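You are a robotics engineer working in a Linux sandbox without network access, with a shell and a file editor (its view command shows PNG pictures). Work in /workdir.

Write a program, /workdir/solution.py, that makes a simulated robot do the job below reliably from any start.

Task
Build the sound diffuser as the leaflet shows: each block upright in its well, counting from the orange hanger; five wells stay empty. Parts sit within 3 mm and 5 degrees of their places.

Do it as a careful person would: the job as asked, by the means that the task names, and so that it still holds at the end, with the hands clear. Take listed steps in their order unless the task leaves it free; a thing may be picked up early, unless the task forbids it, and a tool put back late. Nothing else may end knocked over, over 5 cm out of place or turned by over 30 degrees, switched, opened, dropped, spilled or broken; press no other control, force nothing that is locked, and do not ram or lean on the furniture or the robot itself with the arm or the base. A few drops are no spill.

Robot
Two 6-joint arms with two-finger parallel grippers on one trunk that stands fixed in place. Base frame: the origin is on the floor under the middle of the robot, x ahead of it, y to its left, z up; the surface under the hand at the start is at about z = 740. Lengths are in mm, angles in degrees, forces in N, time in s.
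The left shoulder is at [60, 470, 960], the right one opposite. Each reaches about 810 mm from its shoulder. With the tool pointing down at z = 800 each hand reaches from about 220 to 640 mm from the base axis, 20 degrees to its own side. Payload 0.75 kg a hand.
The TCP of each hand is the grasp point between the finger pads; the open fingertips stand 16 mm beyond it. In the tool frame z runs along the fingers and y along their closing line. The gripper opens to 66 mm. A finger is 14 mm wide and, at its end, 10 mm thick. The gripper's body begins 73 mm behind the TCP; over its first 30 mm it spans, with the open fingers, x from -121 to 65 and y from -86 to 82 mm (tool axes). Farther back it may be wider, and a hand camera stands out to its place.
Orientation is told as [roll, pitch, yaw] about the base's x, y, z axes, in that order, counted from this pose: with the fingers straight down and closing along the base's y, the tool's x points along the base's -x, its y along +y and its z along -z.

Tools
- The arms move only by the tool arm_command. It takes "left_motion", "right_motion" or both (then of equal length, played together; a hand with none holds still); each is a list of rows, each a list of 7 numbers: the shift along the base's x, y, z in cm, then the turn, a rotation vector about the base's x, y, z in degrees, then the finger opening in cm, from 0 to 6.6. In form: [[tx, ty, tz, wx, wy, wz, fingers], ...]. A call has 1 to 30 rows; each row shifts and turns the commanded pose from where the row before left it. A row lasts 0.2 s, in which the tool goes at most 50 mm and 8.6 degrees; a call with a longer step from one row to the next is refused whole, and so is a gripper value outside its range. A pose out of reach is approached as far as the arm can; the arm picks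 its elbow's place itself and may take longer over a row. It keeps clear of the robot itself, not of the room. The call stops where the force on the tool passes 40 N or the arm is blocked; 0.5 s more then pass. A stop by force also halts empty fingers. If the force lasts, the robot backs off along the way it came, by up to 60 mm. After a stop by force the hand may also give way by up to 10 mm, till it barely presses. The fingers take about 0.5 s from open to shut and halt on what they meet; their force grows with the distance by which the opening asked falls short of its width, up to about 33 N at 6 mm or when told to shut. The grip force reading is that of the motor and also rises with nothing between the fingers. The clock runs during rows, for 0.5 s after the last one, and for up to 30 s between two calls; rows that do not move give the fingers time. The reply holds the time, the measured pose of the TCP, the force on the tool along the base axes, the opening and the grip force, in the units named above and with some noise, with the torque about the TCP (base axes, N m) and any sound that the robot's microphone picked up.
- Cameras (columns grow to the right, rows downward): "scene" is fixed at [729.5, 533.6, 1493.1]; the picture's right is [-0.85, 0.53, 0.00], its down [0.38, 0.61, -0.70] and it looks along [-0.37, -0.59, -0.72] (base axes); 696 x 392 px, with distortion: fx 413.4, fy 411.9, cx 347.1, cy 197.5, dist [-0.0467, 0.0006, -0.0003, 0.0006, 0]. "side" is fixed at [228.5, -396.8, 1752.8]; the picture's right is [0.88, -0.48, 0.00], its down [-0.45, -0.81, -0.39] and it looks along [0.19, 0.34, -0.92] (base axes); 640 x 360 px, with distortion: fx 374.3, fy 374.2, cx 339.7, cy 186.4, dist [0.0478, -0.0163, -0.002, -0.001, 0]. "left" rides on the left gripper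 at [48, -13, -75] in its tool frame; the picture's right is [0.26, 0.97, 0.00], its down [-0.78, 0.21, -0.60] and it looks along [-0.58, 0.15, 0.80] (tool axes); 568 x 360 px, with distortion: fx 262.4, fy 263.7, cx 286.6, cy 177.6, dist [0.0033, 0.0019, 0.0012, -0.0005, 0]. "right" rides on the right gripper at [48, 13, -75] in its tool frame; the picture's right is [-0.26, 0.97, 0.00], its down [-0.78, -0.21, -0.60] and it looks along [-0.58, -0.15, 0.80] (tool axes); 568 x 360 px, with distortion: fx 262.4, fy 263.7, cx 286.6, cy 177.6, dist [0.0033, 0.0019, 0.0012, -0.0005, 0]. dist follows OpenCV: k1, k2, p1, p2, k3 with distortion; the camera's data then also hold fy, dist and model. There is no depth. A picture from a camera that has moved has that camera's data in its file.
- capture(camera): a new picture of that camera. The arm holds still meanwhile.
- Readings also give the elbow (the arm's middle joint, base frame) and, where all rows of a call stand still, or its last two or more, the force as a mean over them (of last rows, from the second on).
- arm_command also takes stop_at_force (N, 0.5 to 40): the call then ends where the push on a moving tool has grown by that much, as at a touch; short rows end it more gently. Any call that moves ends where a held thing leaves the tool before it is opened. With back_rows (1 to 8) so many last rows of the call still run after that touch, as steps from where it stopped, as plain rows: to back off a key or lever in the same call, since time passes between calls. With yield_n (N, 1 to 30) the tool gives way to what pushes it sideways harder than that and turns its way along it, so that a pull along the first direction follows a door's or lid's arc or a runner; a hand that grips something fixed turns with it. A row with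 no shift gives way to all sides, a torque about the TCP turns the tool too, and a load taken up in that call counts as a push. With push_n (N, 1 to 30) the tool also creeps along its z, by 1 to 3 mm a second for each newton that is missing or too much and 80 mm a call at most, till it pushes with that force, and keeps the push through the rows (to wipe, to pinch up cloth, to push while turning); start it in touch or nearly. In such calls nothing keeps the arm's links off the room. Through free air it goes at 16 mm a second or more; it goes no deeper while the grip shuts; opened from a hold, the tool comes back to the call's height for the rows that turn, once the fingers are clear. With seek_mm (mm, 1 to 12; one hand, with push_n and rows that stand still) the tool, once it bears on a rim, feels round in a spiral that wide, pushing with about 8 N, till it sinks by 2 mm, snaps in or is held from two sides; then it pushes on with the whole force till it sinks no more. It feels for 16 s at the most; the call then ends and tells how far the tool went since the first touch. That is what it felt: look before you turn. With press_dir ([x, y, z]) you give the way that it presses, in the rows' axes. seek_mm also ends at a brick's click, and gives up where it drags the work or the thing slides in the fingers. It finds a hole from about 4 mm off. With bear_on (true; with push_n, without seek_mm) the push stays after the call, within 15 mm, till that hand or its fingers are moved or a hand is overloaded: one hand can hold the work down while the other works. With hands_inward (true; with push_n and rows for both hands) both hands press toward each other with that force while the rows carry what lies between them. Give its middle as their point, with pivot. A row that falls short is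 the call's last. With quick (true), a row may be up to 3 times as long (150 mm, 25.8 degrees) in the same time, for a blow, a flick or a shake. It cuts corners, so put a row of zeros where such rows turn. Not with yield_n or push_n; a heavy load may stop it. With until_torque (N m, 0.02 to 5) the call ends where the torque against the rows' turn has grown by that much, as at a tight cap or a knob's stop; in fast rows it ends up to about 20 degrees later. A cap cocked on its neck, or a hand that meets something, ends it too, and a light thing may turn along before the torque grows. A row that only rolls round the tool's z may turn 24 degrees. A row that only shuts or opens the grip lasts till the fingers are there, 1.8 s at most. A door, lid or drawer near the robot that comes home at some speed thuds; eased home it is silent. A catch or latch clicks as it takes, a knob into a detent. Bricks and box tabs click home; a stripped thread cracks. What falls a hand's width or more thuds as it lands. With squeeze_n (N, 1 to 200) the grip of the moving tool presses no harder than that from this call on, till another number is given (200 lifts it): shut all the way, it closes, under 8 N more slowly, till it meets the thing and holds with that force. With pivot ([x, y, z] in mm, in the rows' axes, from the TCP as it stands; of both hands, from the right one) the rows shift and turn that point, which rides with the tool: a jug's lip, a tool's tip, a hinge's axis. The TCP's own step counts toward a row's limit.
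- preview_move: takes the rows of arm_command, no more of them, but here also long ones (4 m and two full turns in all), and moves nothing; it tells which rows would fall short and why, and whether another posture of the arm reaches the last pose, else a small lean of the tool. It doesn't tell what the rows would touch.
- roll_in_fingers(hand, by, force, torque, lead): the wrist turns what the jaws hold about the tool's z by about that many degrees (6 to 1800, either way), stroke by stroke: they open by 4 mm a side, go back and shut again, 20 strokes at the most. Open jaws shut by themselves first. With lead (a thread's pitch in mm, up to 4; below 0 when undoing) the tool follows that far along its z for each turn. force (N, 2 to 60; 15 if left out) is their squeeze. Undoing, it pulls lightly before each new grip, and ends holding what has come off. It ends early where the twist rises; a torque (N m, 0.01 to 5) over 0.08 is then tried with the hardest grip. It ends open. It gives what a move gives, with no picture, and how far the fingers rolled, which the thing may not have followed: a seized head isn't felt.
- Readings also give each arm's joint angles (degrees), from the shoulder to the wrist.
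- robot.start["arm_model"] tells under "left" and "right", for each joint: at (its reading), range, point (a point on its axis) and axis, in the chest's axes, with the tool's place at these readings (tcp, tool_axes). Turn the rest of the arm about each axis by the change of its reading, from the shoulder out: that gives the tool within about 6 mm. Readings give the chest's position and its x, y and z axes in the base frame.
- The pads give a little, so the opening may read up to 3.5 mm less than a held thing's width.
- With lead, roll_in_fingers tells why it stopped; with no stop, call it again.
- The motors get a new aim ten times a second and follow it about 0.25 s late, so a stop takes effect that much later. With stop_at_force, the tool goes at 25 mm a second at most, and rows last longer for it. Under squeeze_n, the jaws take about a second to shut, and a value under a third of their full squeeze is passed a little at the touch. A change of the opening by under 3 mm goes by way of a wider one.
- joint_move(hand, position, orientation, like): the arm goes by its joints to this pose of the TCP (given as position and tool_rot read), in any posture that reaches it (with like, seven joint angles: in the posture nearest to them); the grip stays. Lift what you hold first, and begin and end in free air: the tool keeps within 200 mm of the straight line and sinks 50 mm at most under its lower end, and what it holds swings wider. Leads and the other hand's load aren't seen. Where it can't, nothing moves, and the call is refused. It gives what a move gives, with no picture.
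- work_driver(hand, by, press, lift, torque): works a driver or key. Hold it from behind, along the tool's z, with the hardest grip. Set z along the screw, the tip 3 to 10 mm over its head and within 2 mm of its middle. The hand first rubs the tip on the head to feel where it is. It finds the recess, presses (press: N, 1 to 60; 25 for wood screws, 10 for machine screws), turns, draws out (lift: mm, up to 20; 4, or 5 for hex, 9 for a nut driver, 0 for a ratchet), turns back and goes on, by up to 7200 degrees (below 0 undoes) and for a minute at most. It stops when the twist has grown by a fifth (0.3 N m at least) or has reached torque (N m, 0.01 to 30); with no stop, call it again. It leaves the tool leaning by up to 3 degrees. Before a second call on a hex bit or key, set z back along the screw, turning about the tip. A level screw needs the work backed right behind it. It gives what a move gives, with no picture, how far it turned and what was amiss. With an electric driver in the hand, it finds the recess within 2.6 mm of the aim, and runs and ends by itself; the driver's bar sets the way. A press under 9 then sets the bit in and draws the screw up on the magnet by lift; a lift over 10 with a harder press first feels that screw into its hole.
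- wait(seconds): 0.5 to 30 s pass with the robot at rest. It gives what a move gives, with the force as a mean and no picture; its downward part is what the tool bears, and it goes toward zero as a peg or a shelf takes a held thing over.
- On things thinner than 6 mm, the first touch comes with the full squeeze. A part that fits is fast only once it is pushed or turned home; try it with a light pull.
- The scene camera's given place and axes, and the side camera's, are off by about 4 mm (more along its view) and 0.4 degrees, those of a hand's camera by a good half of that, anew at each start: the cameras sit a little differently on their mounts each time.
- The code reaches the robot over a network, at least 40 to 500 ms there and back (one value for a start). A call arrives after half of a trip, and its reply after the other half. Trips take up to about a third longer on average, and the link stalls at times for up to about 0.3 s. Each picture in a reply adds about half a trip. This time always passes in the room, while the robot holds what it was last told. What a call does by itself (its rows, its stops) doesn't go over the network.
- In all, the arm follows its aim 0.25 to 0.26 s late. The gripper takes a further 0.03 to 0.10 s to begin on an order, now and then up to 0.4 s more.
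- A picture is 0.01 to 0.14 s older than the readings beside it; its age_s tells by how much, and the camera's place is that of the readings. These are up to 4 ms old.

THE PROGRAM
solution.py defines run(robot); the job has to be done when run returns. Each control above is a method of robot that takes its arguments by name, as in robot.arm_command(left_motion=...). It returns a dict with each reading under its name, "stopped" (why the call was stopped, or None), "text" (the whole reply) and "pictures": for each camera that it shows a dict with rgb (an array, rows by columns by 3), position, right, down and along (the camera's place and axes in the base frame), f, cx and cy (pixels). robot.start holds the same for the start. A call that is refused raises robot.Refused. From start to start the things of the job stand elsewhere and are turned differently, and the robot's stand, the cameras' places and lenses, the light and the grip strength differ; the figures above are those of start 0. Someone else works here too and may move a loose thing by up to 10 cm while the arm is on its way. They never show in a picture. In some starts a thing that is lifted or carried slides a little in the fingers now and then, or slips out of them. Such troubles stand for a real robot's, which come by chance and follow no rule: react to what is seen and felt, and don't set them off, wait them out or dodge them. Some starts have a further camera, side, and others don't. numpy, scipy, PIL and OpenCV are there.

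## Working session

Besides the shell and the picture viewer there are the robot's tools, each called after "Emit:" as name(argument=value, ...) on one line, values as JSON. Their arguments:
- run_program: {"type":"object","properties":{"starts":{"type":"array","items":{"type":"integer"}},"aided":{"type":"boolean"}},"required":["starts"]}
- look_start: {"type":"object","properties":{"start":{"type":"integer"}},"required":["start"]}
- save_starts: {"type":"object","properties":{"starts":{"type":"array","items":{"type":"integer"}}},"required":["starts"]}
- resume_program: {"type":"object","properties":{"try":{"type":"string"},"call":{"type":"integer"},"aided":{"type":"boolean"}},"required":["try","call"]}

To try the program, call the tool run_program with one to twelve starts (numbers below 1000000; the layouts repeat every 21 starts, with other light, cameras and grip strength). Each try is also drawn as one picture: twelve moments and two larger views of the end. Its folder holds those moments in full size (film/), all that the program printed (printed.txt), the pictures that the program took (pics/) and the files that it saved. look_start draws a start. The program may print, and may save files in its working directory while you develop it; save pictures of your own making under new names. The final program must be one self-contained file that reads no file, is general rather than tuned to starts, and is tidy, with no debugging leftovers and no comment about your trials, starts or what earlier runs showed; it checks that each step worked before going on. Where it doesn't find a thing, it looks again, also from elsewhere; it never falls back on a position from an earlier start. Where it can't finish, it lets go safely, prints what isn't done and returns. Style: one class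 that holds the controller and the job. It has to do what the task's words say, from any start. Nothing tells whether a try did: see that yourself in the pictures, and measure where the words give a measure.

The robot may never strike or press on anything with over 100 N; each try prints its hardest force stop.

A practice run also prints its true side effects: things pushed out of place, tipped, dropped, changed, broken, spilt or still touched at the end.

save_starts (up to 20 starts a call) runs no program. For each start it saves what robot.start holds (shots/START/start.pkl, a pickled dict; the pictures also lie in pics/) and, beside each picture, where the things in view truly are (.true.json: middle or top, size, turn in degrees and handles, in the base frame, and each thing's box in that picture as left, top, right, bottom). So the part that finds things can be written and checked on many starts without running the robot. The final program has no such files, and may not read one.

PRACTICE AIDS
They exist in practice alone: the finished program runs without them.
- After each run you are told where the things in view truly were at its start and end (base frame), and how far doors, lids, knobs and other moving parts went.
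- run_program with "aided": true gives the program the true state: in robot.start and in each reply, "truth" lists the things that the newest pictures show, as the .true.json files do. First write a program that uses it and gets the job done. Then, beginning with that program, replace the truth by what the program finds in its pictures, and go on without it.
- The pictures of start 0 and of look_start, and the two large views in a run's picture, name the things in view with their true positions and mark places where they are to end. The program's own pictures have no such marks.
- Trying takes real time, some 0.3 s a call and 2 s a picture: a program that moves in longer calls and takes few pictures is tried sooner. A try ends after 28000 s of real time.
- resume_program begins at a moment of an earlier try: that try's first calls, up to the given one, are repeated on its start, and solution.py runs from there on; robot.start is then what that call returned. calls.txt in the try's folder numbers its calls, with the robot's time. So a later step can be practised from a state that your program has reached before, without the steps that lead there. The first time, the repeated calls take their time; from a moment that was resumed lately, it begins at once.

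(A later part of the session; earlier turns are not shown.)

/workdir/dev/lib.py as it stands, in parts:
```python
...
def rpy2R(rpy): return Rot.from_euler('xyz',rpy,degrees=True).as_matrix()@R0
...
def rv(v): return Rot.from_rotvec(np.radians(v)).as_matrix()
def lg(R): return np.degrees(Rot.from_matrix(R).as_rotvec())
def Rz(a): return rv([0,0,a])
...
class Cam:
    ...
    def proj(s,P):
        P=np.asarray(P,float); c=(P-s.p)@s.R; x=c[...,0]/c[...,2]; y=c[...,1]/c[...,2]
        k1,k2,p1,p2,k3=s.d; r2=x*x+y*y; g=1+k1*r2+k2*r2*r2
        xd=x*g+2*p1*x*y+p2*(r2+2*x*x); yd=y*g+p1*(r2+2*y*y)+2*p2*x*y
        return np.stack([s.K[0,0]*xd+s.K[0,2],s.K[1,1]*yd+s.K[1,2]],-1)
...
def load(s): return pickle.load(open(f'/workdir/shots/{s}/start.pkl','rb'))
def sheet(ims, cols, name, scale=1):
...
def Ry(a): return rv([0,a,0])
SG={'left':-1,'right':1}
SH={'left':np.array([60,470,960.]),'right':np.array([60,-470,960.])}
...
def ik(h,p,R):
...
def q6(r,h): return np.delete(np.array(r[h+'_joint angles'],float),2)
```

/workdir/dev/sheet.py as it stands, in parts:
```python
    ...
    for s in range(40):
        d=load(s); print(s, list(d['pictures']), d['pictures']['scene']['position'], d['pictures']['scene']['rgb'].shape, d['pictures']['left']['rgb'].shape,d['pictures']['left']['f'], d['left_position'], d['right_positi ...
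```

Emit:
run_program(starts=[0,1,4], aided=true)

```text
start 0: the program ran to its end; ended at 241 s after 223 calls; force stops 0; side effects: none; picture: runs/006_start0/film.png
truly, at the start (base frame, mm): diffuser block middle [398.0, 86.0, 780.0], turned 3.0 degrees; diffuser block middle [483.0, -323.0, 767.0], turned 89.0 degrees; diffuser block middle [705.0, -368.0, 792.0], turned -60.0 degrees; diffuser block middle [305.0, -101.0, 755.0], turned -154.0 degrees; diffuser block middle [343.0, 207.0, 755.0], turned 22.0 degrees; diffuser block middle [373.0, -420.0, 792.0], turned 69.0 degrees; diffuser block middle [317.0, 69.0, 780.0], turned -147.0 degrees; diffuser block middle [507.0, -397.0, 767.0], turned 130.0 degrees; diffuser block middle [417.0, -270.0, 792.0], turned -167.0 degrees; diffuser block middle [504.0, -246.0, 767.0], turned -69.0 degrees; diffuser block middle [469.0, 140.0, 755.0], turned -113.0 degrees; diffuser block middle [509.0, 239.0, 780.0], turned -49.0 degrees; diffuser block middle [562.0, 177.0, 780.0], turned 178.0 degrees; diffuser block middle [643.0, 201.0, 755.0], turned 0.0 degrees; diffuser block middle [325.0, -282.0, 767.0], turned -39.0 degrees; diffuser block middle [600.0, -392.0, 792.0], turned -150.0 degrees
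truly, at the end (base frame, mm): diffuser block middle [398.0, 86.0, 780.0], turned 3.0 degrees; diffuser block middle [483.0, -323.0, 767.0], turned 89.0 degrees; diffuser block middle [705.0, -368.0, 792.0], turned -60.0 degrees; diffuser block middle [305.0, -101.0, 755.0], turned -154.0 degrees; diffuser block middle [343.0, 207.0, 755.0], turned 22.0 degrees; diffuser block middle [373.0, -420.0, 792.0], turned 69.0 degrees; diffuser block middle [317.0, 69.0, 780.0], turned -147.0 degrees; diffuser block middle [507.0, -397.0, 767.0], turned 130.0 degrees; diffuser block middle [417.0, -270.0, 792.0], turned -167.0 degrees; diffuser block middle [504.0, -246.0, 767.0], turned -69.0 degrees; diffuser block middle [469.0, 140.0, 755.0], turned -113.0 degrees; diffuser block middle [509.0, 239.0, 780.0], turned -49.0 degrees; diffuser block middle [562.0, 177.0, 780.0], turned 178.0 degrees; diffuser block middle [643.0, 201.0, 755.0], turned 0.0 degrees; diffuser block middle [325.0, -282.0, 767.0], turned -39.0 degrees; diffuser block middle [600.0, -392.0, 792.0], turned -150.0 degrees
0 466 -86

start 1: the program ran to its end; ended at 188 s after 192 calls; force stops 0; side effects: none; picture: runs/006_start1/film.png
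truly, at the start (base frame, mm): diffuser block middle [338.0, 325.0, 780.0], turned 42.0 degrees; diffuser block middle [562.0, -198.0, 767.0], turned 90.0 degrees; diffuser block middle [443.0, -170.0, 792.0], turned 62.0 degrees; diffuser block middle [296.0, -38.0, 755.0], turned 8.0 degrees; diffuser block middle [429.0, 266.0, 755.0], turned 141.0 degrees; diffuser block middle [646.0, -226.0, 792.0], turned -37.0 degrees; diffuser block middle [618.0, 302.0, 780.0], turned -142.0 degrees; diffuser block middle [488.0, -281.0, 767.0], turned 21.0 degrees; diffuser block middle [343.0, -281.0, 792.0], turned -35.0 degrees; diffuser block middle [645.0, -366.0, 767.0], turned -128.0 degrees; diffuser block middle [314.0, 123.0, 755.0], turned 13.0 degrees; diffuser block middle [549.0, 290.0, 780.0], turned 164.0 degrees; diffuser block middle [669.0, 143.0, 780.0], turned 175.0 degrees; diffuser block middle [688.0, 224.0, 755.0], turned -96.0 degrees; diffuser block middle [534.0, -130.0, 767.0], turned -127.0 degrees; diffuser block middle [725.0, -294.0, 792.0], turned 68.0 degrees
truly, at the end (base frame, mm): diffuser block middle [338.0, 325.0, 780.0], turned 42.0 degrees; diffuser block middle [562.0, -198.0, 767.0], turned 90.0 degrees; diffuser block middle [443.0, -170.0, 792.0], turned 62.0 degrees; diffuser block middle [296.0, -38.0, 755.0], turned 8.0 degrees; diffuser block middle [429.0, 266.0, 755.0], turned 141.0 degrees; diffuser block middle [646.0, -226.0, 792.0], turned -37.0 degrees; diffuser block middle [618.0, 302.0, 780.0], turned -142.0 degrees; diffuser block middle [488.0, -281.0, 767.0], turned 21.0 degrees; diffuser block middle [343.0, -281.0, 792.0], turned -35.0 degrees; diffuser block middle [645.0, -366.0, 767.0], turned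 -128.0 degrees; diffuser block middle [314.0, 123.0, 755.0], turned 13.0 degrees; diffuser block middle [549.0, 290.0, 780.0], turned 164.0 degrees; diffuser block middle [669.0, 143.0, 780.0], turned 175.0 degrees; diffuser block middle [688.0, 224.0, 755.0], turned -96.0 degrees; diffuser block middle [534.0, -130.0, 767.0], turned -127.0 degrees; diffuser block middle [725.0, -294.0, 792.0], turned 68.0 degrees
1 468 22

start 4: the program ran to its end; ended at 183 s after 192 calls; force stops 0; side effects: none; picture: runs/006_start4/film.png
truly, at the start (base frame, mm): diffuser block middle [522.0, 297.0, 780.0], turned -53.0 degrees; diffuser block middle [311.0, -56.0, 767.0], turned 61.0 degrees; diffuser block middle [460.0, -152.0, 792.0], turned -27.0 degrees; diffuser block middle [347.0, 314.0, 755.0], turned -124.0 degrees; diffuser block middle [421.0, 217.0, 755.0], turned -45.0 degrees; diffuser block middle [331.0, -173.0, 792.0], turned 24.0 degrees; diffuser block middle [435.0, 301.0, 780.0], turned 14.0 degrees; diffuser block middle [562.0, -243.0, 767.0], turned 112.0 degrees; diffuser block middle [328.0, -245.0, 792.0], turned 72.0 degrees; diffuser block middle [658.0, -144.0, 767.0], turned -77.0 degrees; diffuser block middle [317.0, 134.0, 755.0], turned 79.0 degrees; diffuser block middle [349.0, 205.0, 780.0], turned -103.0 degrees; diffuser block middle [661.0, 115.0, 780.0], turned -83.0 degrees; diffuser block middle [643.0, 271.0, 755.0], turned -125.0 degrees; diffuser block middle [411.0, -224.0, 767.0], turned 73.0 degrees; diffuser block middle [553.0, -128.0, 792.0], turned -7.0 degrees
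truly, at the end (base frame, mm): diffuser block middle [522.0, 297.0, 780.0], turned -53.0 degrees; diffuser block middle [311.0, -56.0, 767.0], turned 61.0 degrees; diffuser block middle [460.0, -152.0, 792.0], turned -27.0 degrees; diffuser block middle [347.0, 314.0, 755.0], turned -124.0 degrees; diffuser block middle [421.0, 217.0, 755.0], turned -45.0 degrees; diffuser block middle [331.0, -173.0, 792.0], turned 24.0 degrees; diffuser block middle [435.0, 301.0, 780.0], turned 14.0 degrees; diffuser block middle [562.0, -243.0, 767.0], turned 112.0 degrees; diffuser block middle [328.0, -245.0, 792.0], turned 72.0 degrees; diffuser block middle [658.0, -144.0, 767.0], turned -77.0 degrees; diffuser block middle [317.0, 134.0, 755.0], turned 79.0 degrees; diffuser block middle [349.0, 205.0, 780.0], turned -103.0 degrees; diffuser block middle [661.0, 115.0, 780.0], turned -83.0 degrees; diffuser block middle [643.0, 271.0, 755.0], turned -125.0 degrees; diffuser block middle [411.0, -224.0, 767.0], turned 73.0 degrees; diffuser block middle [553.0, -128.0, 792.0], turned -7.0 degrees
4 466 24
```

```bash
cd /workdir; ls -lt --time-style=full-iso runs | head; ls -l --time-style=full-iso runs/00[6-9]*/{solution.py,log.pkl}
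```

```text
total 24
drwxr-xr-x 4 agent agent 4096 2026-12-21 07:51:17.883079597 +0000 006_start0
drwxr-xr-x 4 agent agent 4096 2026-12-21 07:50:32.243079597 +0000 006_start1
drwxr-xr-x 4 agent agent 4096 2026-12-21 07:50:29.335079597 +0000 006_start4
drwxr-xr-x 4 agent agent 4096 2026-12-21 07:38:03.139079597 +0000 005_start0
drwxr-xr-x 4 agent agent 4096 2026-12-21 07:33:37.575079597 +0000 004_start0
drwxr-xr-x 3 agent agent 4096 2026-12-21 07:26:22.763079597 +0000 002_start1
-rw-r--r-- 1 agent agent 66472358 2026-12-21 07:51:03.803079597 +0000 runs/006_start0/log.pkl
-rw-r--r-- 1 agent agent     2644 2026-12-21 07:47:02.315657657 +0000 runs/006_start0/solution.py
-rw-r--r-- 1 agent agent 58377690 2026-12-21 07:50:20.415079597 +0000 runs/006_start1/log.pkl
-rw-r--r-- 1 agent agent     2644 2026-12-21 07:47:01.715267233 +0000 runs/006_start1/solution.py
-rw-r--r-- 1 agent agent 58377752 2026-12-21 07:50:17.051079597 +0000 runs/006_start4/log.pkl
-rw-r--r-- 1 agent agent     2644 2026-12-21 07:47:02.432905080 +0000 runs/006_start4/solution.py
```

```bash
cd /workdir/dev; df -h /workdir | tail -1; cat > z.py <<'E'
from lib import *
log=pickle.load(open('../runs/006_start0/log.pkl','rb'))
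g=lambda im:(255*(im/255.)**.6).astype(np.uint8)
ims=[g(e['r']['pictures'][e['h']]['rgb']) for e in log if e['tag']=='gap']
sheet(ims,4,'z.png',.85)
ims=[g(e['r']['pictures'][e['h']]['rgb'][20:360,160:440]) for e in log if e['tag']=='grip']
sheet([ims[0],ims[2],ims[4]],3,'z2.png',2.2)
E
python3 z.py
```

```text
/dev/vda        252G  1.9G   80G   3% /
```

View /workdir/dev/z.png

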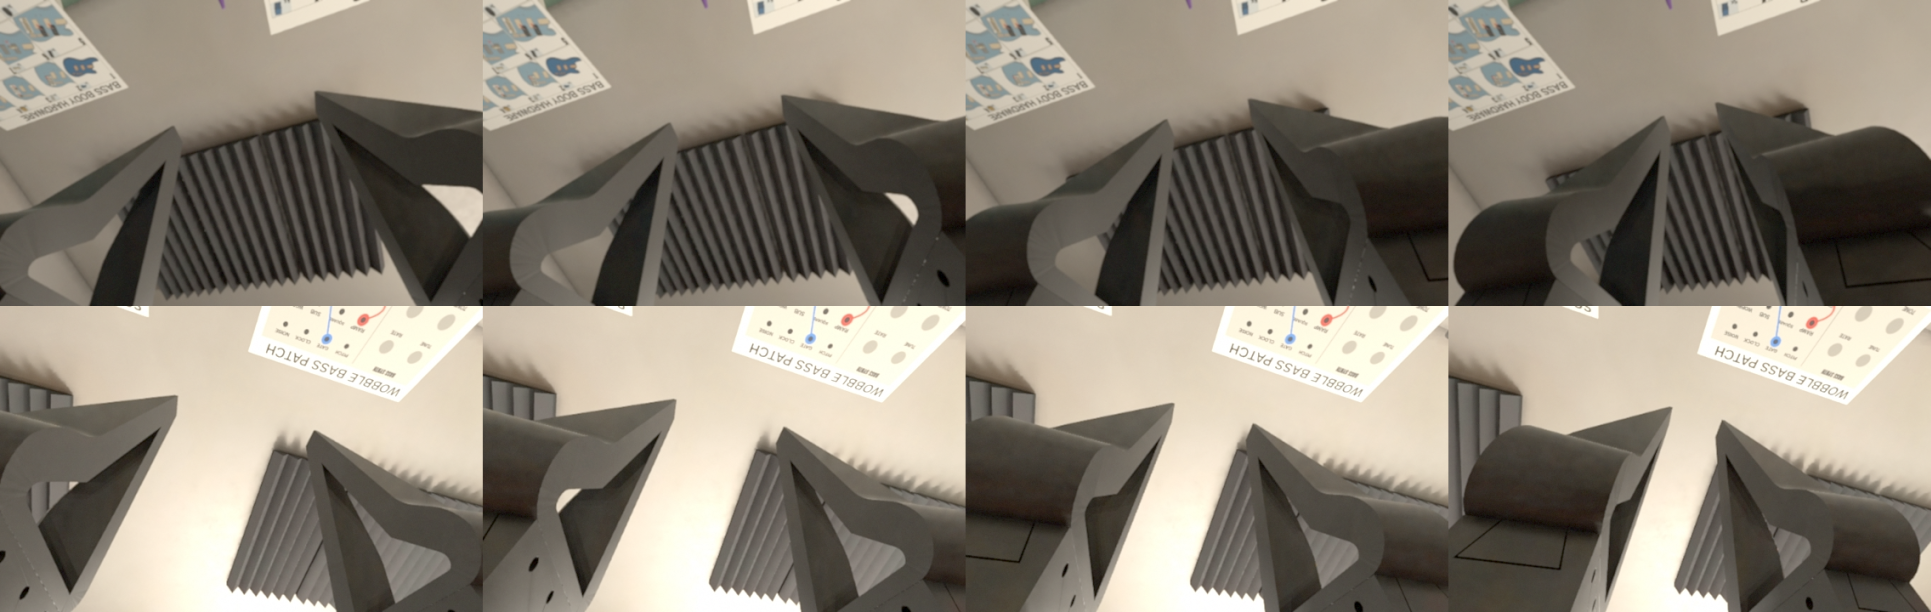

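View /workdir/dev/z2.png

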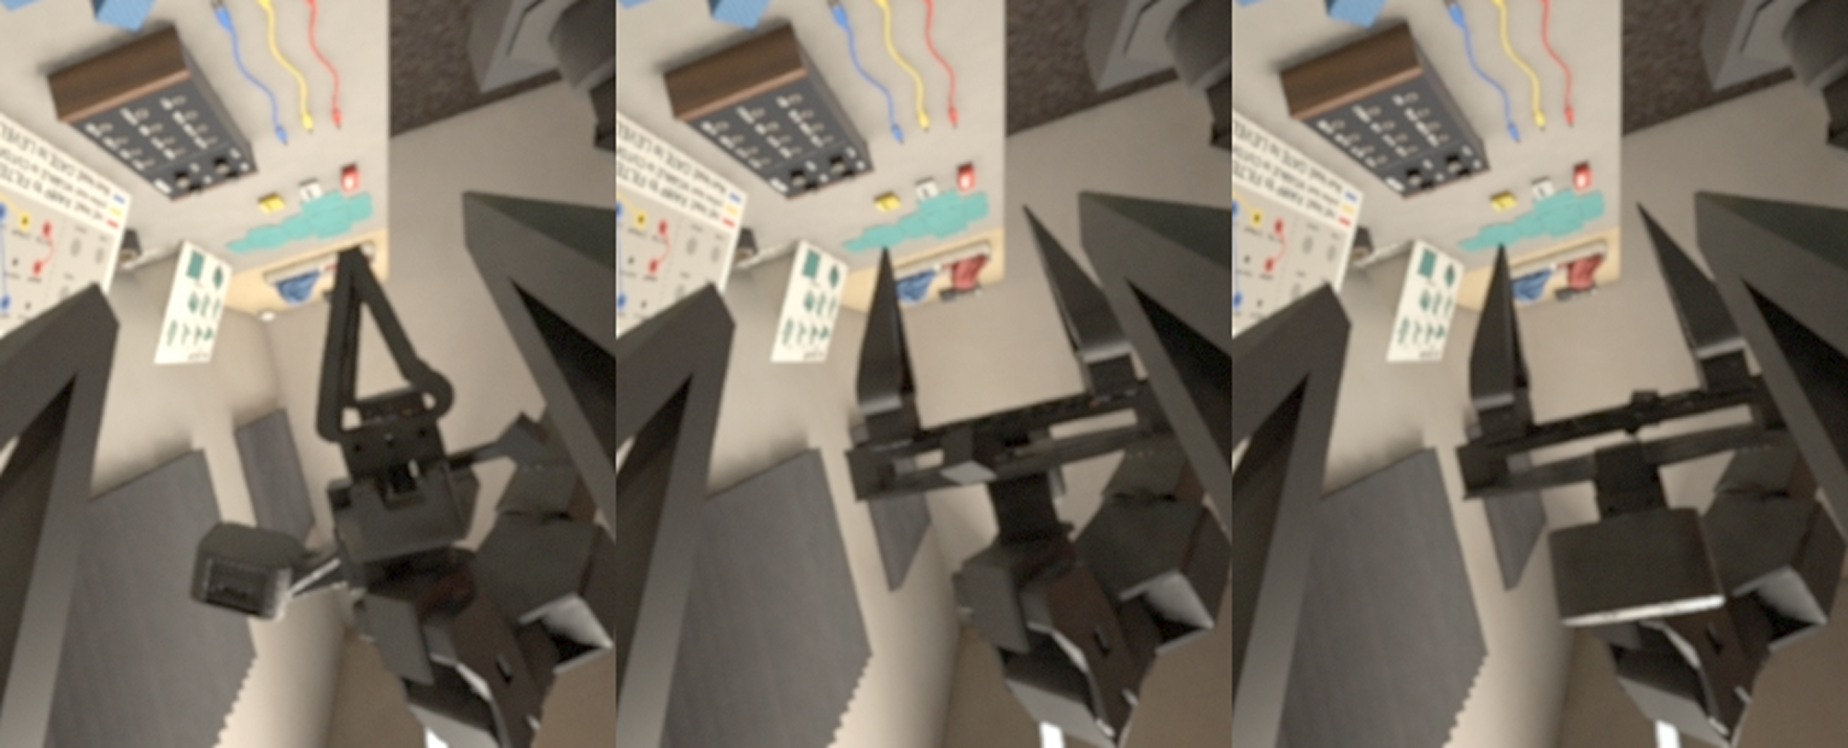

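```bash
cd /workdir/dev; cat > z.py <<'E'
from lib import *
log=pickle.load(open('../runs/006_start0/log.pkl','rb'))
g=lambda im:(255*(im/255.)**.5).astype(np.uint8)
def grid(im,a0,b0,res,step=10):
    im=im.copy()
    for k in range(-200,200,step):
        c=(255,0,0) if k==0 else (0,160,255)
        i=int(round((k-a0)/res)); j=int(round((k-b0)/res))
        if 0<=i<im.shape[0]: im[i,::3]=c; cv2.putText(im,str(k),(0,i),0,.35,(255,255,0))
        if 0<=j<im.shape[1]: im[::3,j]=c; cv2.putText(im,str(k),(j,10),0,.35,(255,255,0))
    return im
ims=[];last={}
for e in log:
    r=e['r']
    if 'left_position' in r: last=r
    if e['tag']=='gap':
        h=e['h']; gap=last[h+'_finger_gap']
        if gap<30 or 45<gap<60: continue
        c=Cam(r['pictures'][h]); p=np.array(last[h+'_position']); R=rpy2R(last[h+'_tool_rot'])
        print(h,gap,((c.p-p)@R).round(2),(R.T@c.R).round(4).tolist())
        c.p=(c.p-p)@R; c.R=R.T@c.R
        for sd in(-1,1):
            Z,X=np.meshgrid(np.arange(-75,25,.2),np.arange(-35,40,.2),indexing='ij')
            u=c.proj(np.dstack([X,np.full(X.shape,sd*gap/2),Z])).astype(np.float32)
            ims.append(grid(cv2.remap(g(c.rgb),u[...,0],u[...,1],cv2.INTER_CUBIC),-75,-35,.2))
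sheet(ims,4,'z.png',1.2)
ims=[]
for i,e in enumerate(log):
    if e['tag']=='grip':
        last=log[i-1]['r']; c=Cam(e['r']['pictures']['right']); p=np.array(last['left_position']); R=rpy2R(last['left_tool_rot'])
        c.p=(c.p-p)@R; c.R=R.T@c.R
        Z,X=np.meshgrid(np.arange(-200,50,.4),np.arange(-140,120,.4),indexing='ij')
        P=np.dstack([X,0*X,Z]) if abs(c.p[1])>abs(c.p[0]) else np.dstack([0*X,X,Z]); print(c.p)
        u=c.proj(P).astype(np.float32)
        ims.append(grid(cv2.remap(g(c.rgb),u[...,0],u[...,1],cv2.INTER_CUBIC),-200,-140,.4,20))
sheet([ims[0],ims[2],ims[4]],3,'z2.png')
E
python3 z.py
```

```text
right 66.0 [ 48.03  12.2  -74.41] [[-0.255, -0.7763, -0.5765], [0.9669, -0.206, -0.1503], [-0.0021, -0.5958, 0.8031]]
right 37.8 [ 48.23  12.28 -74.66] [[-0.2547, -0.777, -0.5757], [0.967, -0.2051, -0.151], [-0.0008, -0.5951, 0.8036]]
left 66.0 [ 46.86 -11.72 -74.68] [[0.2567, -0.7766, -0.5753], [0.9665, 0.2051, 0.1543], [-0.0018, -0.5956, 0.8033]]
left 37.8 [ 47.   -11.91 -74.75] [[0.2571, -0.7757, -0.5764], [0.9664, 0.2047, 0.1557], [-0.0028, -0.597, 0.8022]]
[   4.96614989 -272.3487601   -34.98442832]
[ 195.45191993 -186.25261841  -52.38844462]
[270.45493633   6.51728538 -53.99511464]
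[-182.81614776 -196.7865604   -55.84582137]
[-268.04073822  -11.52264404  -57.06558795]
```

View /workdir/dev/z.png

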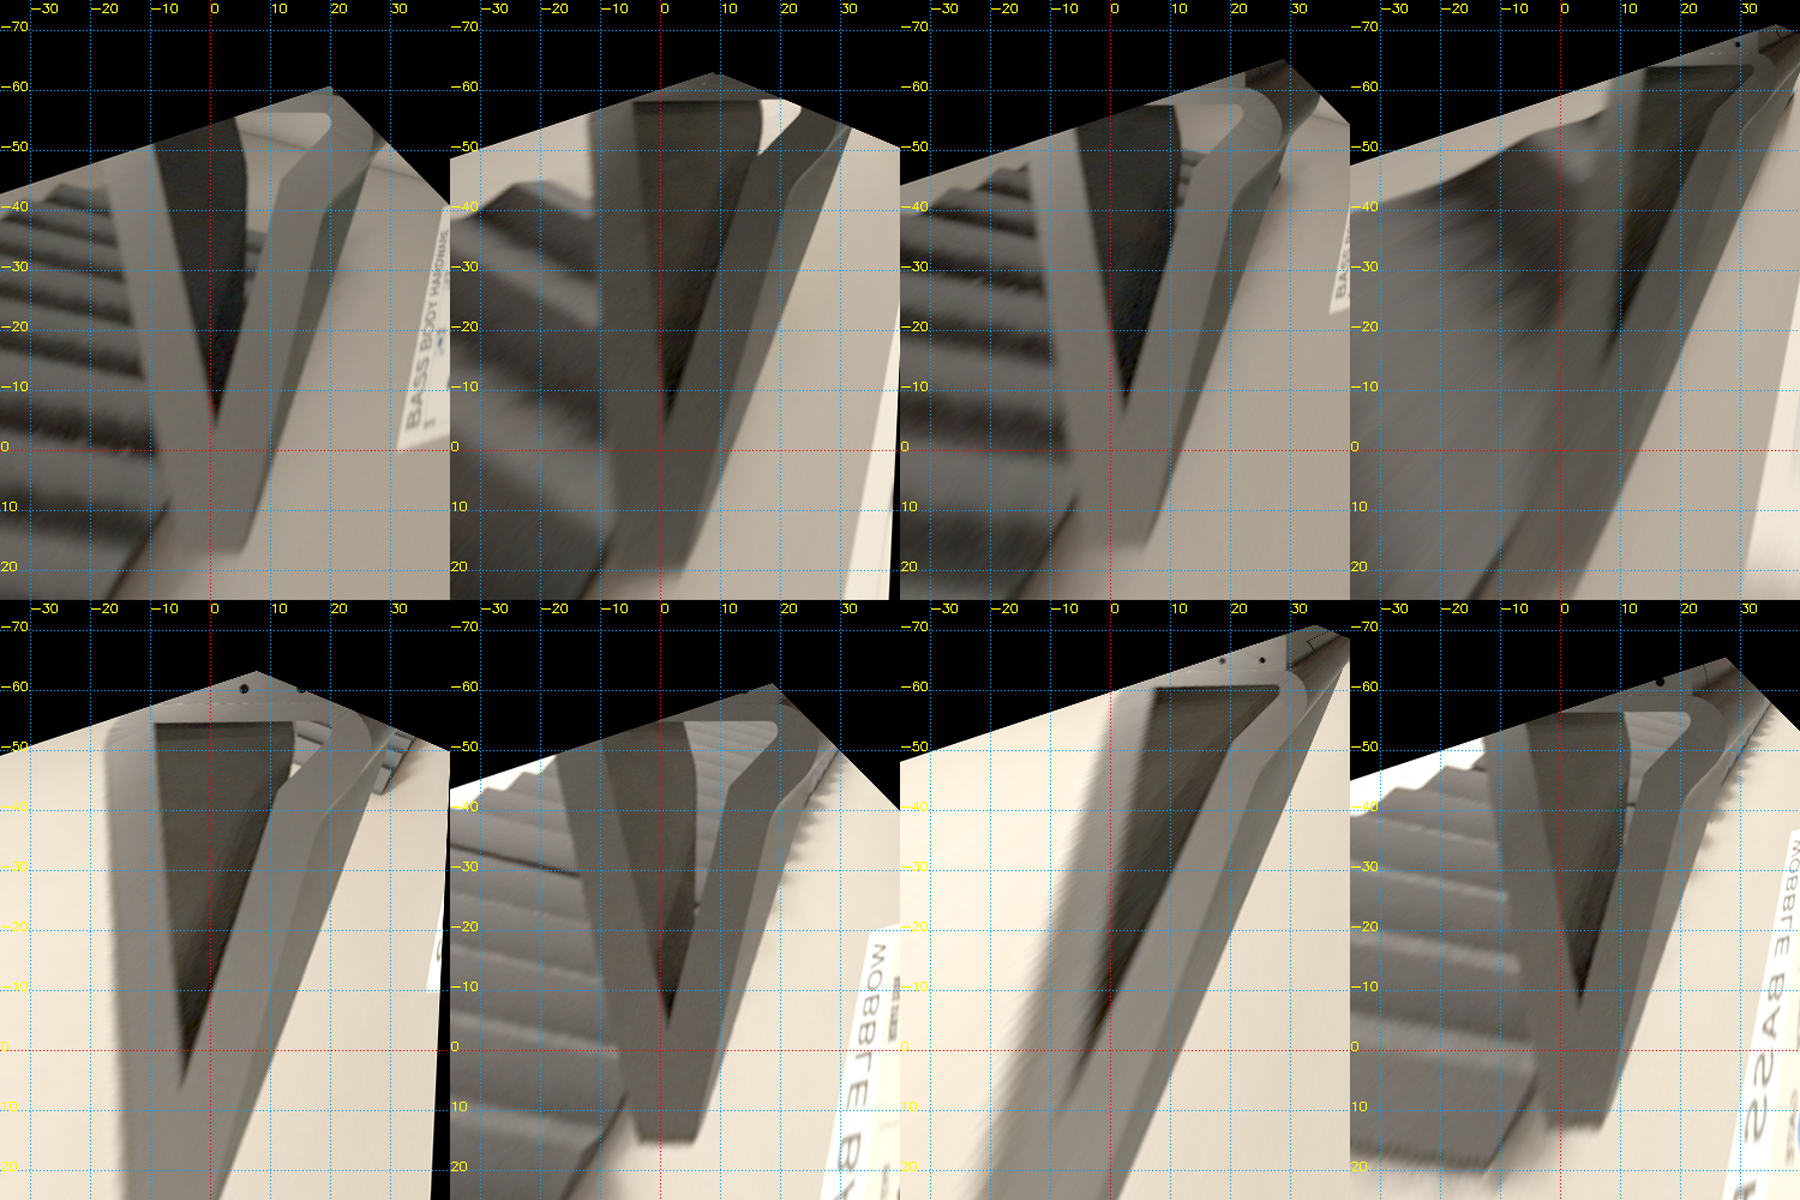

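View /workdir/dev/z2.png

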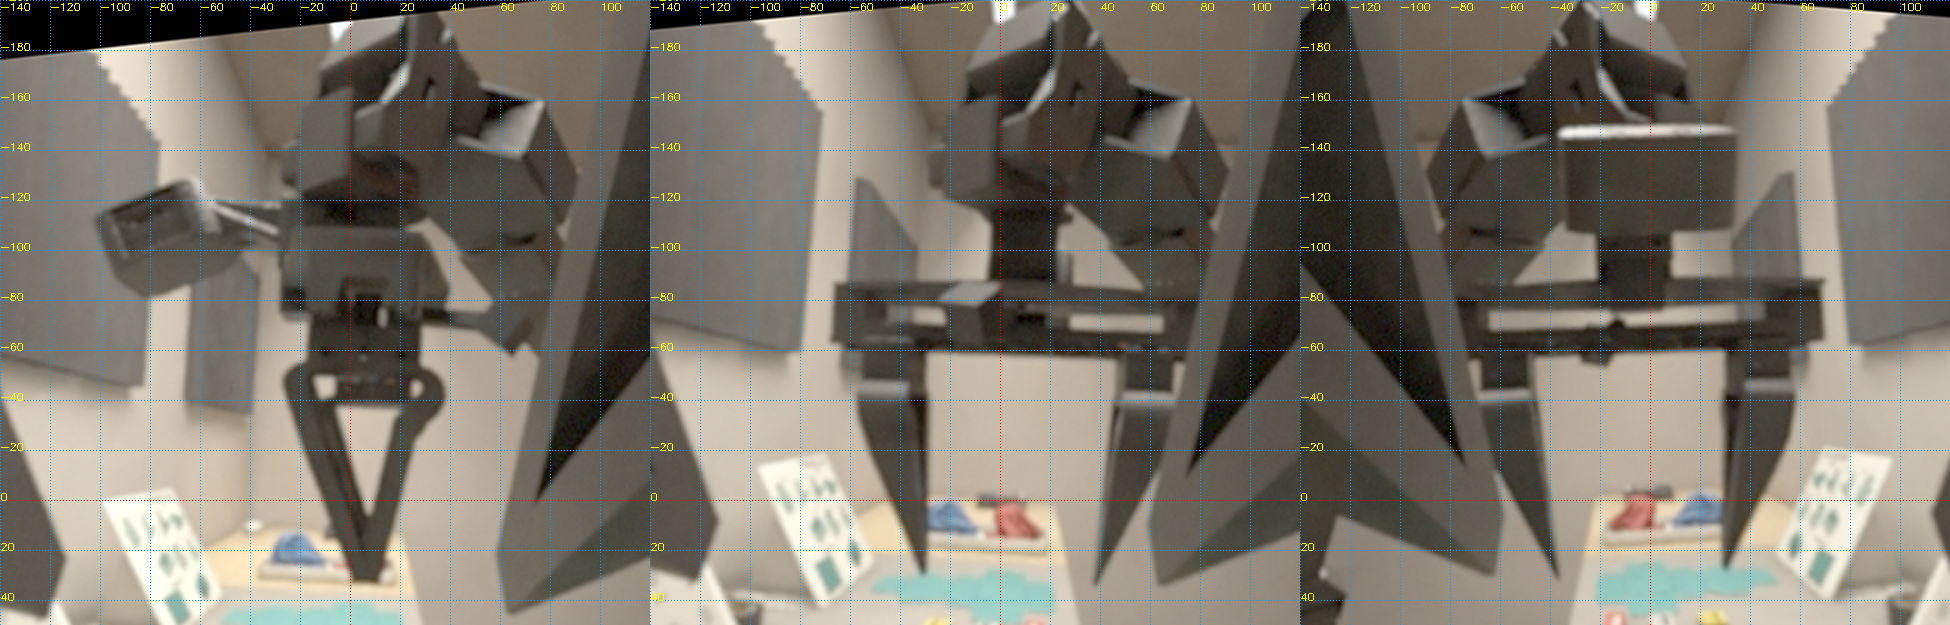

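```bash
cd /workdir/dev
cat > trayloc.py <<'E'
from lib import *
from scipy.ndimage import gaussian_filter1d
PITCH=42.2;W=3.0;TOP=770;DEP=10
def samp(img,uv):
    sh=uv.shape[:-1]; u=np.ascontiguousarray(uv.reshape(-1,2),np.float32); n=len(u); m=-n%1024
    u=np.r_[u,np.zeros((m,2),np.float32)].reshape(-1,1024,2)
    o=cv2.remap(img,u,None,cv2.INTER_LINEAR,borderMode=cv2.BORDER_REPLICATE)
    return o.reshape(-1,*img.shape[2:])[:n].reshape(sh+img.shape[2:])
L=np.array([(ax,i-2.5,s,j-2+t,b) for ax in(0,1) for i in range(6) for j in range(5) for t in(-.28,0,.28) for s in(-1,1) for b in (0,1)])
def tray_pts(tr,cam,pitch=PITCH):
    a=L[:,1]*pitch+L[:,2]*W/2; b=L[:,3]*pitch; f=L[:,:1]==0
    X=np.where(f,np.c_[a,b],np.c_[b,a]); D=np.where(f,[0,1.],[1.,0]); N=np.where(f,[1.,0],[0,1.])*L[:,2:3]
    R=Rz(tr[2])[:2,:2]; Z=np.zeros((len(X),1))
    X=np.c_[X@R.T+tr[:2],Z+TOP-DEP*L[:,4:]]; D=np.c_[D@R.T,Z]; N=np.c_[N@R.T,Z]
    e=cam.p-X; inner=abs(L[:,1]+.1*L[:,2])<2.5
    rise=e*DEP/e[:,2:]; out=(rise*N).sum(1); al=(rise*D).sum(1)+(L[:,3]-np.round(L[:,3]))*pitch*np.where(f[:,0],1,1)
    keep=(L[:,4]==0)|(inner&(out>2.5)&(out<35)&(abs(al)<17))
    return X[keep],D[keep],N[keep],np.where(L[keep,4]==0,-1,1)
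def fingermask(ims):
    m=np.max([i.max(2) for i in ims],0); m=m<.3*np.median(m[:100]); return cv2.dilate(m.astype(np.uint8),np.ones((9,9))).astype(np.float32)
def coarse(c,tr,mask,srot,spos):
    g=c.rgb.min(2).astype(np.float32); wh=cv2.GaussianBlur(g,(0,0),1.5); wh-=cv2.GaussianBlur(wh,(0,0),6); wh[mask>0]=0
    wh[[0,-1]]=0; wh[:,[0,-1]]=0
    X=np.array([(i-2.5,j-2+t)[::s] for s in(1,-1) for i in range(6) for j in range(5) for t in(-.2,.2)])*PITCH
    X=np.c_[X@Rz(tr[2])[:2,:2].T+tr[:2],np.full(len(X),TOP)]
    rng=np.random.default_rng(0); cur=np.zeros((1,6)); sg=np.array([spos]*3+[srot]*3)
    for k,n,keep in((1,8000,40),(.25,100,15),(.12,150,5),(.05,150,1)):
        x=(cur[:,None]+rng.normal(size=(len(cur),n,6))*sg*k).reshape(-1,6); R=Rot.from_rotvec(np.radians(x[:,3:])).as_matrix()@c.R
        P=(X[None]-(c.p+x[:,:3])[:,None])@R; u=P[...,:2]/P[...,2:]*[c.K[0,0],c.K[1,1]]+c.K[:2,2]
        s=samp(wh,u).sum(1); s=s-s.max()*.01*((x/sg)**2).sum(1); cur=x[np.argsort(-s)[:keep]]
    c.p=c.p+cur[0,:3]; c.R=rv(cur[0,3:])@c.R
def fine(c,tr,mask,pitch=PITCH):
    f=c.rgb.astype(np.float32).mean(2); bloom=0
    for rng in(3,2,1.5,1.5):
        X,D,N,pol=tray_pts(tr,c,pitch); u=c.proj(X); t=c.proj(X+D*.5)-u; t/=np.linalg.norm(t,axis=1,keepdims=True); n=np.c_[-t[:,1],t[:,0]]
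        n*=np.sign(((c.proj(X+N*.5)-u)*n).sum(1))[:,None]*-pol[:,None]
        ok=(u[:,0]>5)&(u[:,0]<562)&(u[:,1]>5)&(u[:,1]<354)&((X-c.p)@c.R[:,2]>20)&(samp(mask,u)<.1)
        s=np.arange(-rng-1,rng+1.01,.5); P=u[:,None,None]+n[:,None,None]*s[None,:,None,None]+t[:,None,None]*np.array([-2,-1,0,1,2])[None,None,:,None]
        g=-np.gradient(samp(f,P).mean(2),.5,axis=1); g=gaussian_filter1d(g,1,axis=1)
        k=g[:,2:-2].argmax(1)+2; i=np.arange(len(k)); a,b,d=g[i,k-1],g[i,k],g[i,k+1]
        off=s[k]+.5*np.clip(.5*(a-d)/np.minimum(a-2*b+d,-1e-6),-1,1); nv=ok.sum(); ok&=(b>4)&(b>=a)&(b>=d)
        X,n,m,w0=X[ok],n[ok],(u+n*off[:,None])[ok],np.minimum(b[ok]/15,1)
        for it in range(3):
            r=((m-c.proj(X))*n).sum(1)-bloom; P=(X-c.p)@c.R; z=P[:,2]
            gc=np.c_[n[:,0]*c.K[0,0]/z,n[:,1]*c.K[1,1]/z,-(n[:,0]*c.K[0,0]*P[:,0]+n[:,1]*c.K[1,1]*P[:,1])/z**2]; gw=gc@c.R.T
            J=np.c_[-gw,-np.cross(X-c.p,gw)*np.pi/180,np.ones(len(X))]; w=w0/(1+(r/(rng/4))**2)
            H=J.T@(J*w[:,None])+np.eye(7)*1e-3; dx=np.linalg.solve(H,J.T@(w*r)); c.p=c.p+dx[:3]; c.R=rv(dx[3:6])@c.R; bloom+=dx[6]
    return dict(n=len(r),nv=nv,inl=(abs(r)<.7).sum(),mad=np.median(abs(r)),bloom=bloom,cov=np.linalg.inv(H)[:6,:6]*.3**2)
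if __name__=='__main__':
    trays=pickle.load(open('trays.pkl','rb')); out={}
    for sid in(0,1,4):
        log=pickle.load(open(f'../runs/006_start{sid}/log.pkl','rb')); tr=np.array([465,-80,0.]) if sid==0 else np.array([466,22,0.])
        for h in SG:
            mask=fingermask([e['r']['pictures'][h]['rgb'] for e in log if e['tag']=='tray' and e['h']==h]); rows=[]
            for i,e in enumerate(log):
                if e['h']==h and e['tag'] in('tray','step'):
                    c=Cam(e['r']['pictures'][h]); p0,Rr=c.p.copy(),c.R.copy(); coarse(c,tr,mask,3,6); q=fine(c,tr,mask)
                    rows.append(dict(tag=e['tag'],read=(p0,Rr),true=(c.p,c.R),cmd=e['cmd'],r=log[i-1]['r'],**q))
                    if len(rows)%6==0: print(sid,h,(c.p-p0).round(1),lg(c.R@Rr.T).round(2),q['inl'],q['nv'],round(q['mad'],2),round(q['bloom'],2),np.sqrt(np.diag(q['cov'])).round(2))
            out[sid,h]=rows
    pickle.dump(out,open('cal.pkl','wb'))
E
time python3 trayloc.py
```

```text
0 left [-6.2  5.3  0.4] [-2.04  0.16  2.16] 336 455 0.26 0.42 [0.6  0.53 0.7  0.06 0.06 0.07]
0 left [-7.4  2.5  4. ] [-2.21  0.23  1.88] 322 403 0.15 0.01 [0.2  0.16 0.18 0.04 0.05 0.03]
0 left [-8.9 -0.1  5.3] [-2.18  0.12  1.64] 376 435 0.12 0.15 [0.28 0.35 0.32 0.06 0.06 0.03]
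0 left [-8.2 -2.7  6. ] [-2.09 -0.07  1.77] 299 385 0.18 0.2 [0.18 0.26 0.29 0.05 0.05 0.03]
0 left [-8.2 -3.1  6.1] [-2.09 -0.08  1.79] 324 380 0.17 0.09 [0.17 0.27 0.24 0.05 0.05 0.03]
0 left [-8.  -3.2  6.1] [-2.03 -0.09  1.88] 342 389 0.16 0.1 [0.17 0.25 0.25 0.05 0.05 0.03]
0 left [-8.3 -2.9  6.4] [-2.12 -0.04  1.77] 319 404 0.16 0.11 [0.16 0.25 0.21 0.05 0.04 0.03]
0 right [-5.7 -4.2  3.8] [ 2.52  1.59 -2.53] 338 412 0.17 0.14 [0.24 0.28 0.21 0.06 0.05 0.02]
0 right [-0.2 -7.4 -2.5] [ 3.28  0.57 -2.44] 299 459 0.27 0.29 [0.46 0.26 0.43 0.05 0.06 0.05]
0 right [-3.9 -7.2  4.1] [ 2.4   1.51 -1.85] 348 388 0.14 0.09 [0.33 0.29 0.15 0.06 0.07 0.02]
0 right [-5.3 -1.4  5.6] [ 2.13  1.57 -2.73] 345 409 0.14 0.14 [0.16 0.25 0.18 0.05 0.04 0.02]
0 right [-5.2 -1.2  5.5] [ 2.22  1.53 -2.7 ] 355 408 0.15 0.13 [0.16 0.26 0.17 0.05 0.04 0.02]
0 right [-5.1 -1.3  5.6] [ 2.17  1.54 -2.68] 358 412 0.16 0.14 [0.17 0.26 0.18 0.05 0.04 0.02]
0 right [-5.2 -1.3  5.4] [ 2.22  1.57 -2.7 ] 363 421 0.16 0.13 [0.15 0.25 0.16 0.05 0.04 0.02]
1 left [ 0.3 -4.9  3.3] [-0.75 -0.25  6.18] 320 350 0.12 0.01 [0.14 0.28 0.15 0.06 0.04 0.02]
1 left [-0.9 -5.1  2.9] [-2.02 -0.1   5.95] 385 422 0.12 0.08 [0.16 0.29 0.19 0.05 0.04 0.03]
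1 left [-3.6 -4.1  2.6] [-1.65  0.22  6.2 ] 357 412 0.14 0.12 [0.17 0.3  0.3  0.05 0.05 0.03]
1 left [-1.4 -4.6  2.8] [-0.65 -0.39  6.17] 375 407 0.13 0.03 [0.15 0.24 0.15 0.05 0.04 0.02]
1 left [-0.8 -4.5  3.2] [-0.6  -0.4   6.18] 377 409 0.14 -0.0 [0.15 0.25 0.15 0.05 0.04 0.02]
1 left [-1.1 -4.5  3.5] [-0.34 -0.19  6.2 ] 377 408 0.14 0.03 [0.15 0.25 0.15 0.05 0.04 0.02]
1 left [-1.2 -4.5  3.5] [-0.75 -0.16  6.18] 389 417 0.13 0.01 [0.14 0.23 0.13 0.05 0.04 0.02]
1 right [ 3.  -3.4  1.2] [-0.56  1.65  0.97] 359 424 0.21 -0.0 [0.22 0.13 0.22 0.04 0.04 0.03]
1 right [ 6.7 -2.3  2.3] [-1.7   0.51 -0.39] 375 449 0.17 0.1 [0.14 0.28 0.25 0.04 0.04 0.03]
1 right [ 3.9 -2.8  3. ] [-1.33  1.22  0.52] 390 411 0.12 0.07 [0.21 0.32 0.25 0.06 0.05 0.03]
1 right [ 3.9 -2.   4. ] [-1.32  1.42  0.57] 402 420 0.13 -0.03 [0.15 0.22 0.15 0.05 0.04 0.02]
1 right [ 4.1 -2.2  3.9] [-1.25  1.45  0.58] 392 399 0.13 -0.04 [0.15 0.22 0.14 0.05 0.04 0.02]
1 right [ 4.1 -1.8  4.1] [-1.28  1.43  0.66] 405 422 0.13 -0.04 [0.15 0.22 0.14 0.05 0.04 0.02]
1 right [ 4.1 -2.1  3.9] [-1.29  1.45  0.58] 412 431 0.13 -0.05 [0.14 0.21 0.13 0.04 0.04 0.02]
4 left [-8.5 -9.1 -1.7] [-0.11 -4.66 -1.85] 355 385 0.12 -0.14 [0.12 0.21 0.17 0.04 0.03 0.03]
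4 left [-5.1  1.2  8.6] [ 4.36 -4.2  -0.5 ] 215 423 0.18 0.01 [0.58 0.56 0.57 0.09 0.1  0.05]
4 left [-5.2 -7.7  1.2] [ 1.82 -4.66 -0.25] 362 362 0.1 -0.16 [0.38 0.26 0.18 0.05 0.07 0.02]
4 left [-6.2 -7.6 -3.5] [ 1.16 -4.83 -1.17] 400 407 0.12 -0.18 [0.13 0.21 0.15 0.04 0.04 0.02]
4 left [-6.  -7.4 -3.2] [ 1.3  -4.81 -1.17] 413 413 0.12 -0.19 [0.13 0.21 0.13 0.04 0.03 0.02]
4 left [-6.1 -7.5 -4.1] [ 1.3  -4.77 -1.02] 401 403 0.13 -0.18 [0.14 0.21 0.15 0.04 0.04 0.02]
4 left [-6.2 -7.5 -3.1] [ 1.26 -4.75 -1.12] 399 401 0.12 -0.21 [0.13 0.21 0.13 0.04 0.03 0.02]
4 right [ 1.8  7.4 -3.7] [ 0.85 -2.7   2.21] 401 449 0.14 0.08 [0.21 0.31 0.36 0.05 0.05 0.03]
4 right [-1.2  3.7 -4.4] [ 0.53 -2.74  1.79] 323 348 0.12 -0.13 [0.12 0.2  0.12 0.04 0.03 0.03]
4 right [ 1.6 -0.6 -3.6] [-0.34 -2.66  1.95] 181 408 0.18 0.02 [0.29 0.39 0.24 0.09 0.07 0.04]
4 right [-0.9  5.4 -6.8] [ 0.58 -2.7   1.64] 390 415 0.12 -0.08 [0.13 0.21 0.15 0.04 0.04 0.02]
4 right [-0.8  5.2 -7. ] [ 0.55 -2.7   1.62] 413 433 0.13 -0.09 [0.13 0.2  0.14 0.04 0.04 0.02]
4 right [-1.1  5.2 -7.4] [ 0.59 -2.72  1.56] 403 418 0.13 -0.08 [0.13 0.21 0.15 0.04 0.04 0.02]
4 right [-0.6  5.5 -6.6] [ 0.52 -2.7   1.65] 393 412 0.11 -0.1 [0.13 0.21 0.12 0.04 0.03 0.02]
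real	1m8.798s
user	1m7.261s
sys	0m5.430s
```

```bash
cd /workdir/dev; cat > calfit.py <<'E'
from lib import *
from scipy.optimize import least_squares
np.set_printoptions(linewidth=200,suppress=True)
out=pickle.load(open('cal.pkl','rb'))
def axes(h,q):
    s=SG[h]; A=Rz(s*q[0]); B=A@Ry(q[1]); C=B@Ry(q[2]); D=C@Rz(s*q[3]); R=D@Ry(q[4])@Rz(s*q[5])
    e=SH[h]+B@[60,0,300]; w=e+C@[0,0,300]
    return np.array([[0,0,s],A[:,1],A[:,1],s*C[:,2],D[:,1],s*R[:,2]]),np.array([SH[h],SH[h],e,w,w,w]),R
def feats(h,q,p,sg):
    a,o,R=axes(h,q); J=np.r_[np.cross(a,p-o).T*np.pi/180,a.T]
    w=o[3]; ms=[(o[1]+o[2])/2,(o[2]+w)/2+(w-o[2])*.1,w+R@[-15,0,90]]; m=[.8,.75,.9]
    tau=np.array([sum(m[k]*np.cross(ms[k]-o[j],[0,0,-9.8e-3])@a[j] for k in range(3) if k>=[0,0,1,2,2,2][j]) for j in range(6)])
    I=np.eye(3); Z=np.zeros((3,3))
    F={'off':J,'comp':(J*tau)[:,1:5],'mountp':np.r_[R,Z],'mountr':np.r_[Z,R],'base':np.r_[I,Z],'back':J*sg,'scale':J*(q-[45,35,60,0,70,45])/30}
    return F,tau
for key,rows in out.items():
    h=key[1]; rows=[r for r in rows if r['inl']>.68*r['nv']]; Y=[];Fs=[];Wt=[]
    prev=None
    for r in rows:
        q=q6(r['r'],h); qc=ik(h,*r['cmd']); r['dq']=qc-q
        F,tau=feats(h,q,r['read'][0],np.zeros(6)); r['tau']=tau
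    dq=np.array([r['dq'] for r in rows]); tau=np.array([r['tau'] for r in rows]); sg=np.zeros_like(dq)
    for j in range(6):
        A=np.c_[tau[:,j],np.ones(len(tau))]; d=dq[:,j]-A@np.linalg.lstsq(A,dq[:,j],rcond=None)[0]; sg[:,j]=d/d.std()
    for r,s in zip(rows,sg):
        F,_=feats(h,q6(r['r'],h),r['read'][0],s); Fs.append(F); Y.append(np.r_[r['true'][0]-r['read'][0],lg(r['true'][1]@r['read'][1].T)])
    Y=np.array(Y); sc=np.array([.4]*3+[.08]*3); pri={'off':4,'comp':1,'mountp':3,'mountr':.3,'base':8,'back':.3,'scale':.3}
    print(key,len(rows))
    for use in(['off','mountp','mountr','base'],['off','comp','mountp','mountr','base'],['off','comp','mountp','mountr','base','back'],['off','comp','mountp','mountr','base','back','scale']):
        A=np.array([np.concatenate([F[k] for k in use],1) for F in Fs]); P=np.concatenate([[pri[k]]*Fs[0][k].shape[1] for k in use])
        s=least_squares(lambda x:np.r_[((A@x-Y)/sc).ravel(),x/P],np.zeros(len(P)),loss='soft_l1'); res=A@s.x-Y
        print('  rms',np.sqrt((res**2).mean(0)).round(2))
        if len(use)==6:
            i=0
            for k in use: n=Fs[0][k].shape[1]; print('     ',k,s.x[i:i+n].round(2)); i+=n
E
python3 calfit.py
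```

```text
(0, 'left') 46
  rms [0.21 0.31 0.76 0.05 0.04 0.06]
  rms [0.2  0.28 0.73 0.05 0.05 0.06]
  rms [0.2  0.28 0.71 0.05 0.05 0.06]
      off [-0.2  -0.14  0.1   0.98 -1.05  1.58]
      comp [-0.02 -0.08 -0.54 -0.35]
      mountp [ 5.7  -2.22 -6.37]
      mountr [ 0.23 -0.16 -0.01]
      base [-3.32  0.84 -4.14]
      back [-0.    0.   -0.01 -0.01 -0.01  0.  ]
  rms [0.18 0.3  0.69 0.04 0.04 0.04]
(0, 'right') 44
  rms [0.19 0.25 0.94 0.08 0.07 0.03]
  rms [0.2  0.23 0.83 0.05 0.05 0.03]
  rms [0.18 0.22 0.78 0.05 0.05 0.03]
      off [-0.77 -0.27  1.19  2.85  0.4   1.13]
      comp [-0.01 -0.4  -0.6  -0.08]
      mountp [ 5.32  1.11 -3.73]
      mountr [-0.05 -0.26  0.01]
      base [-0.16 -2.76 -4.51]
      back [ 0.01  0.   -0.02 -0.01 -0.01  0.  ]
  rms [0.2  0.22 0.72 0.05 0.05 0.03]
(1, 'left') 46
  rms [0.18 0.25 0.44 0.05 0.06 0.05]
  rms [0.17 0.22 0.43 0.04 0.04 0.04]
  rms [0.18 0.22 0.4  0.04 0.04 0.04]
      off [-0.23  0.   -0.13  0.6  -0.14  5.82]
      comp [-0.01 -0.11 -0.7  -0.41]
      mountp [ 1.53 -0.79 -5.33]
      mountr [-0.33 -0.09 -0.02]
      base [-0.88  2.13 -5.73]
      back [-0.01  0.01 -0.   -0.   -0.02 -0.  ]
  rms [0.18 0.2  0.35 0.03 0.03 0.03]
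(1, 'right') 47
  rms [0.19 0.32 0.53 0.1  0.04 0.04]
  rms [0.18 0.24 0.51 0.06 0.04 0.04]
  rms [0.17 0.23 0.5  0.06 0.04 0.03]
      off [ 0.   -0.26 -1.82  0.38  2.55 -0.58]
      comp [-0.01  0.41 -0.11 -1.02]
      mountp [ 1.6   2.59 -0.97]
      mountr [-0.12 -0.06 -0.02]
      base [ 9.85  0.3  -2.37]
      back [-0.01 -0.    0.01 -0.   -0.01  0.01]
  rms [0.2  0.18 0.45 0.04 0.03 0.02]
(4, 'left') 46
  rms [0.28 0.36 0.68 0.1  0.07 0.06]
  rms [0.28 0.39 0.67 0.06 0.05 0.06]
  rms [0.28 0.39 0.66 0.06 0.05 0.06]
      off [ 1.14  0.06  0.35 -4.18 -1.89  0.73]
      comp [ 0.01 -0.19 -0.69 -0.19]
      mountp [ 0.95 -0.04 -5.57]
      mountr [-0.43 -0.01  0.02]
      base [-7.74 -3.59 -5.7 ]
      back [ 0.   -0.   -0.   -0.01  0.01 -0.01]
  rms [0.23 0.34 0.69 0.07 0.04 0.05]
(4, 'right') 45
  rms [0.16 0.21 0.53 0.05 0.03 0.03]
  rms [0.14 0.21 0.53 0.04 0.02 0.03]
  rms [0.14 0.21 0.51 0.04 0.02 0.03]
      off [ 0.77 -0.03 -0.27 -1.85 -1.29 -0.81]
      comp [ 0.   -0.04 -0.2  -0.42]
      mountp [-3.75 -2.15  4.16]
      mountr [-0.11 -0.22  0.  ]
      base [-4.51  2.22 -2.64]
      back [ 0.  0. -0. -0.  0.  0.]
  rms [0.14 0.2  0.48 0.03 0.03 0.02]
```

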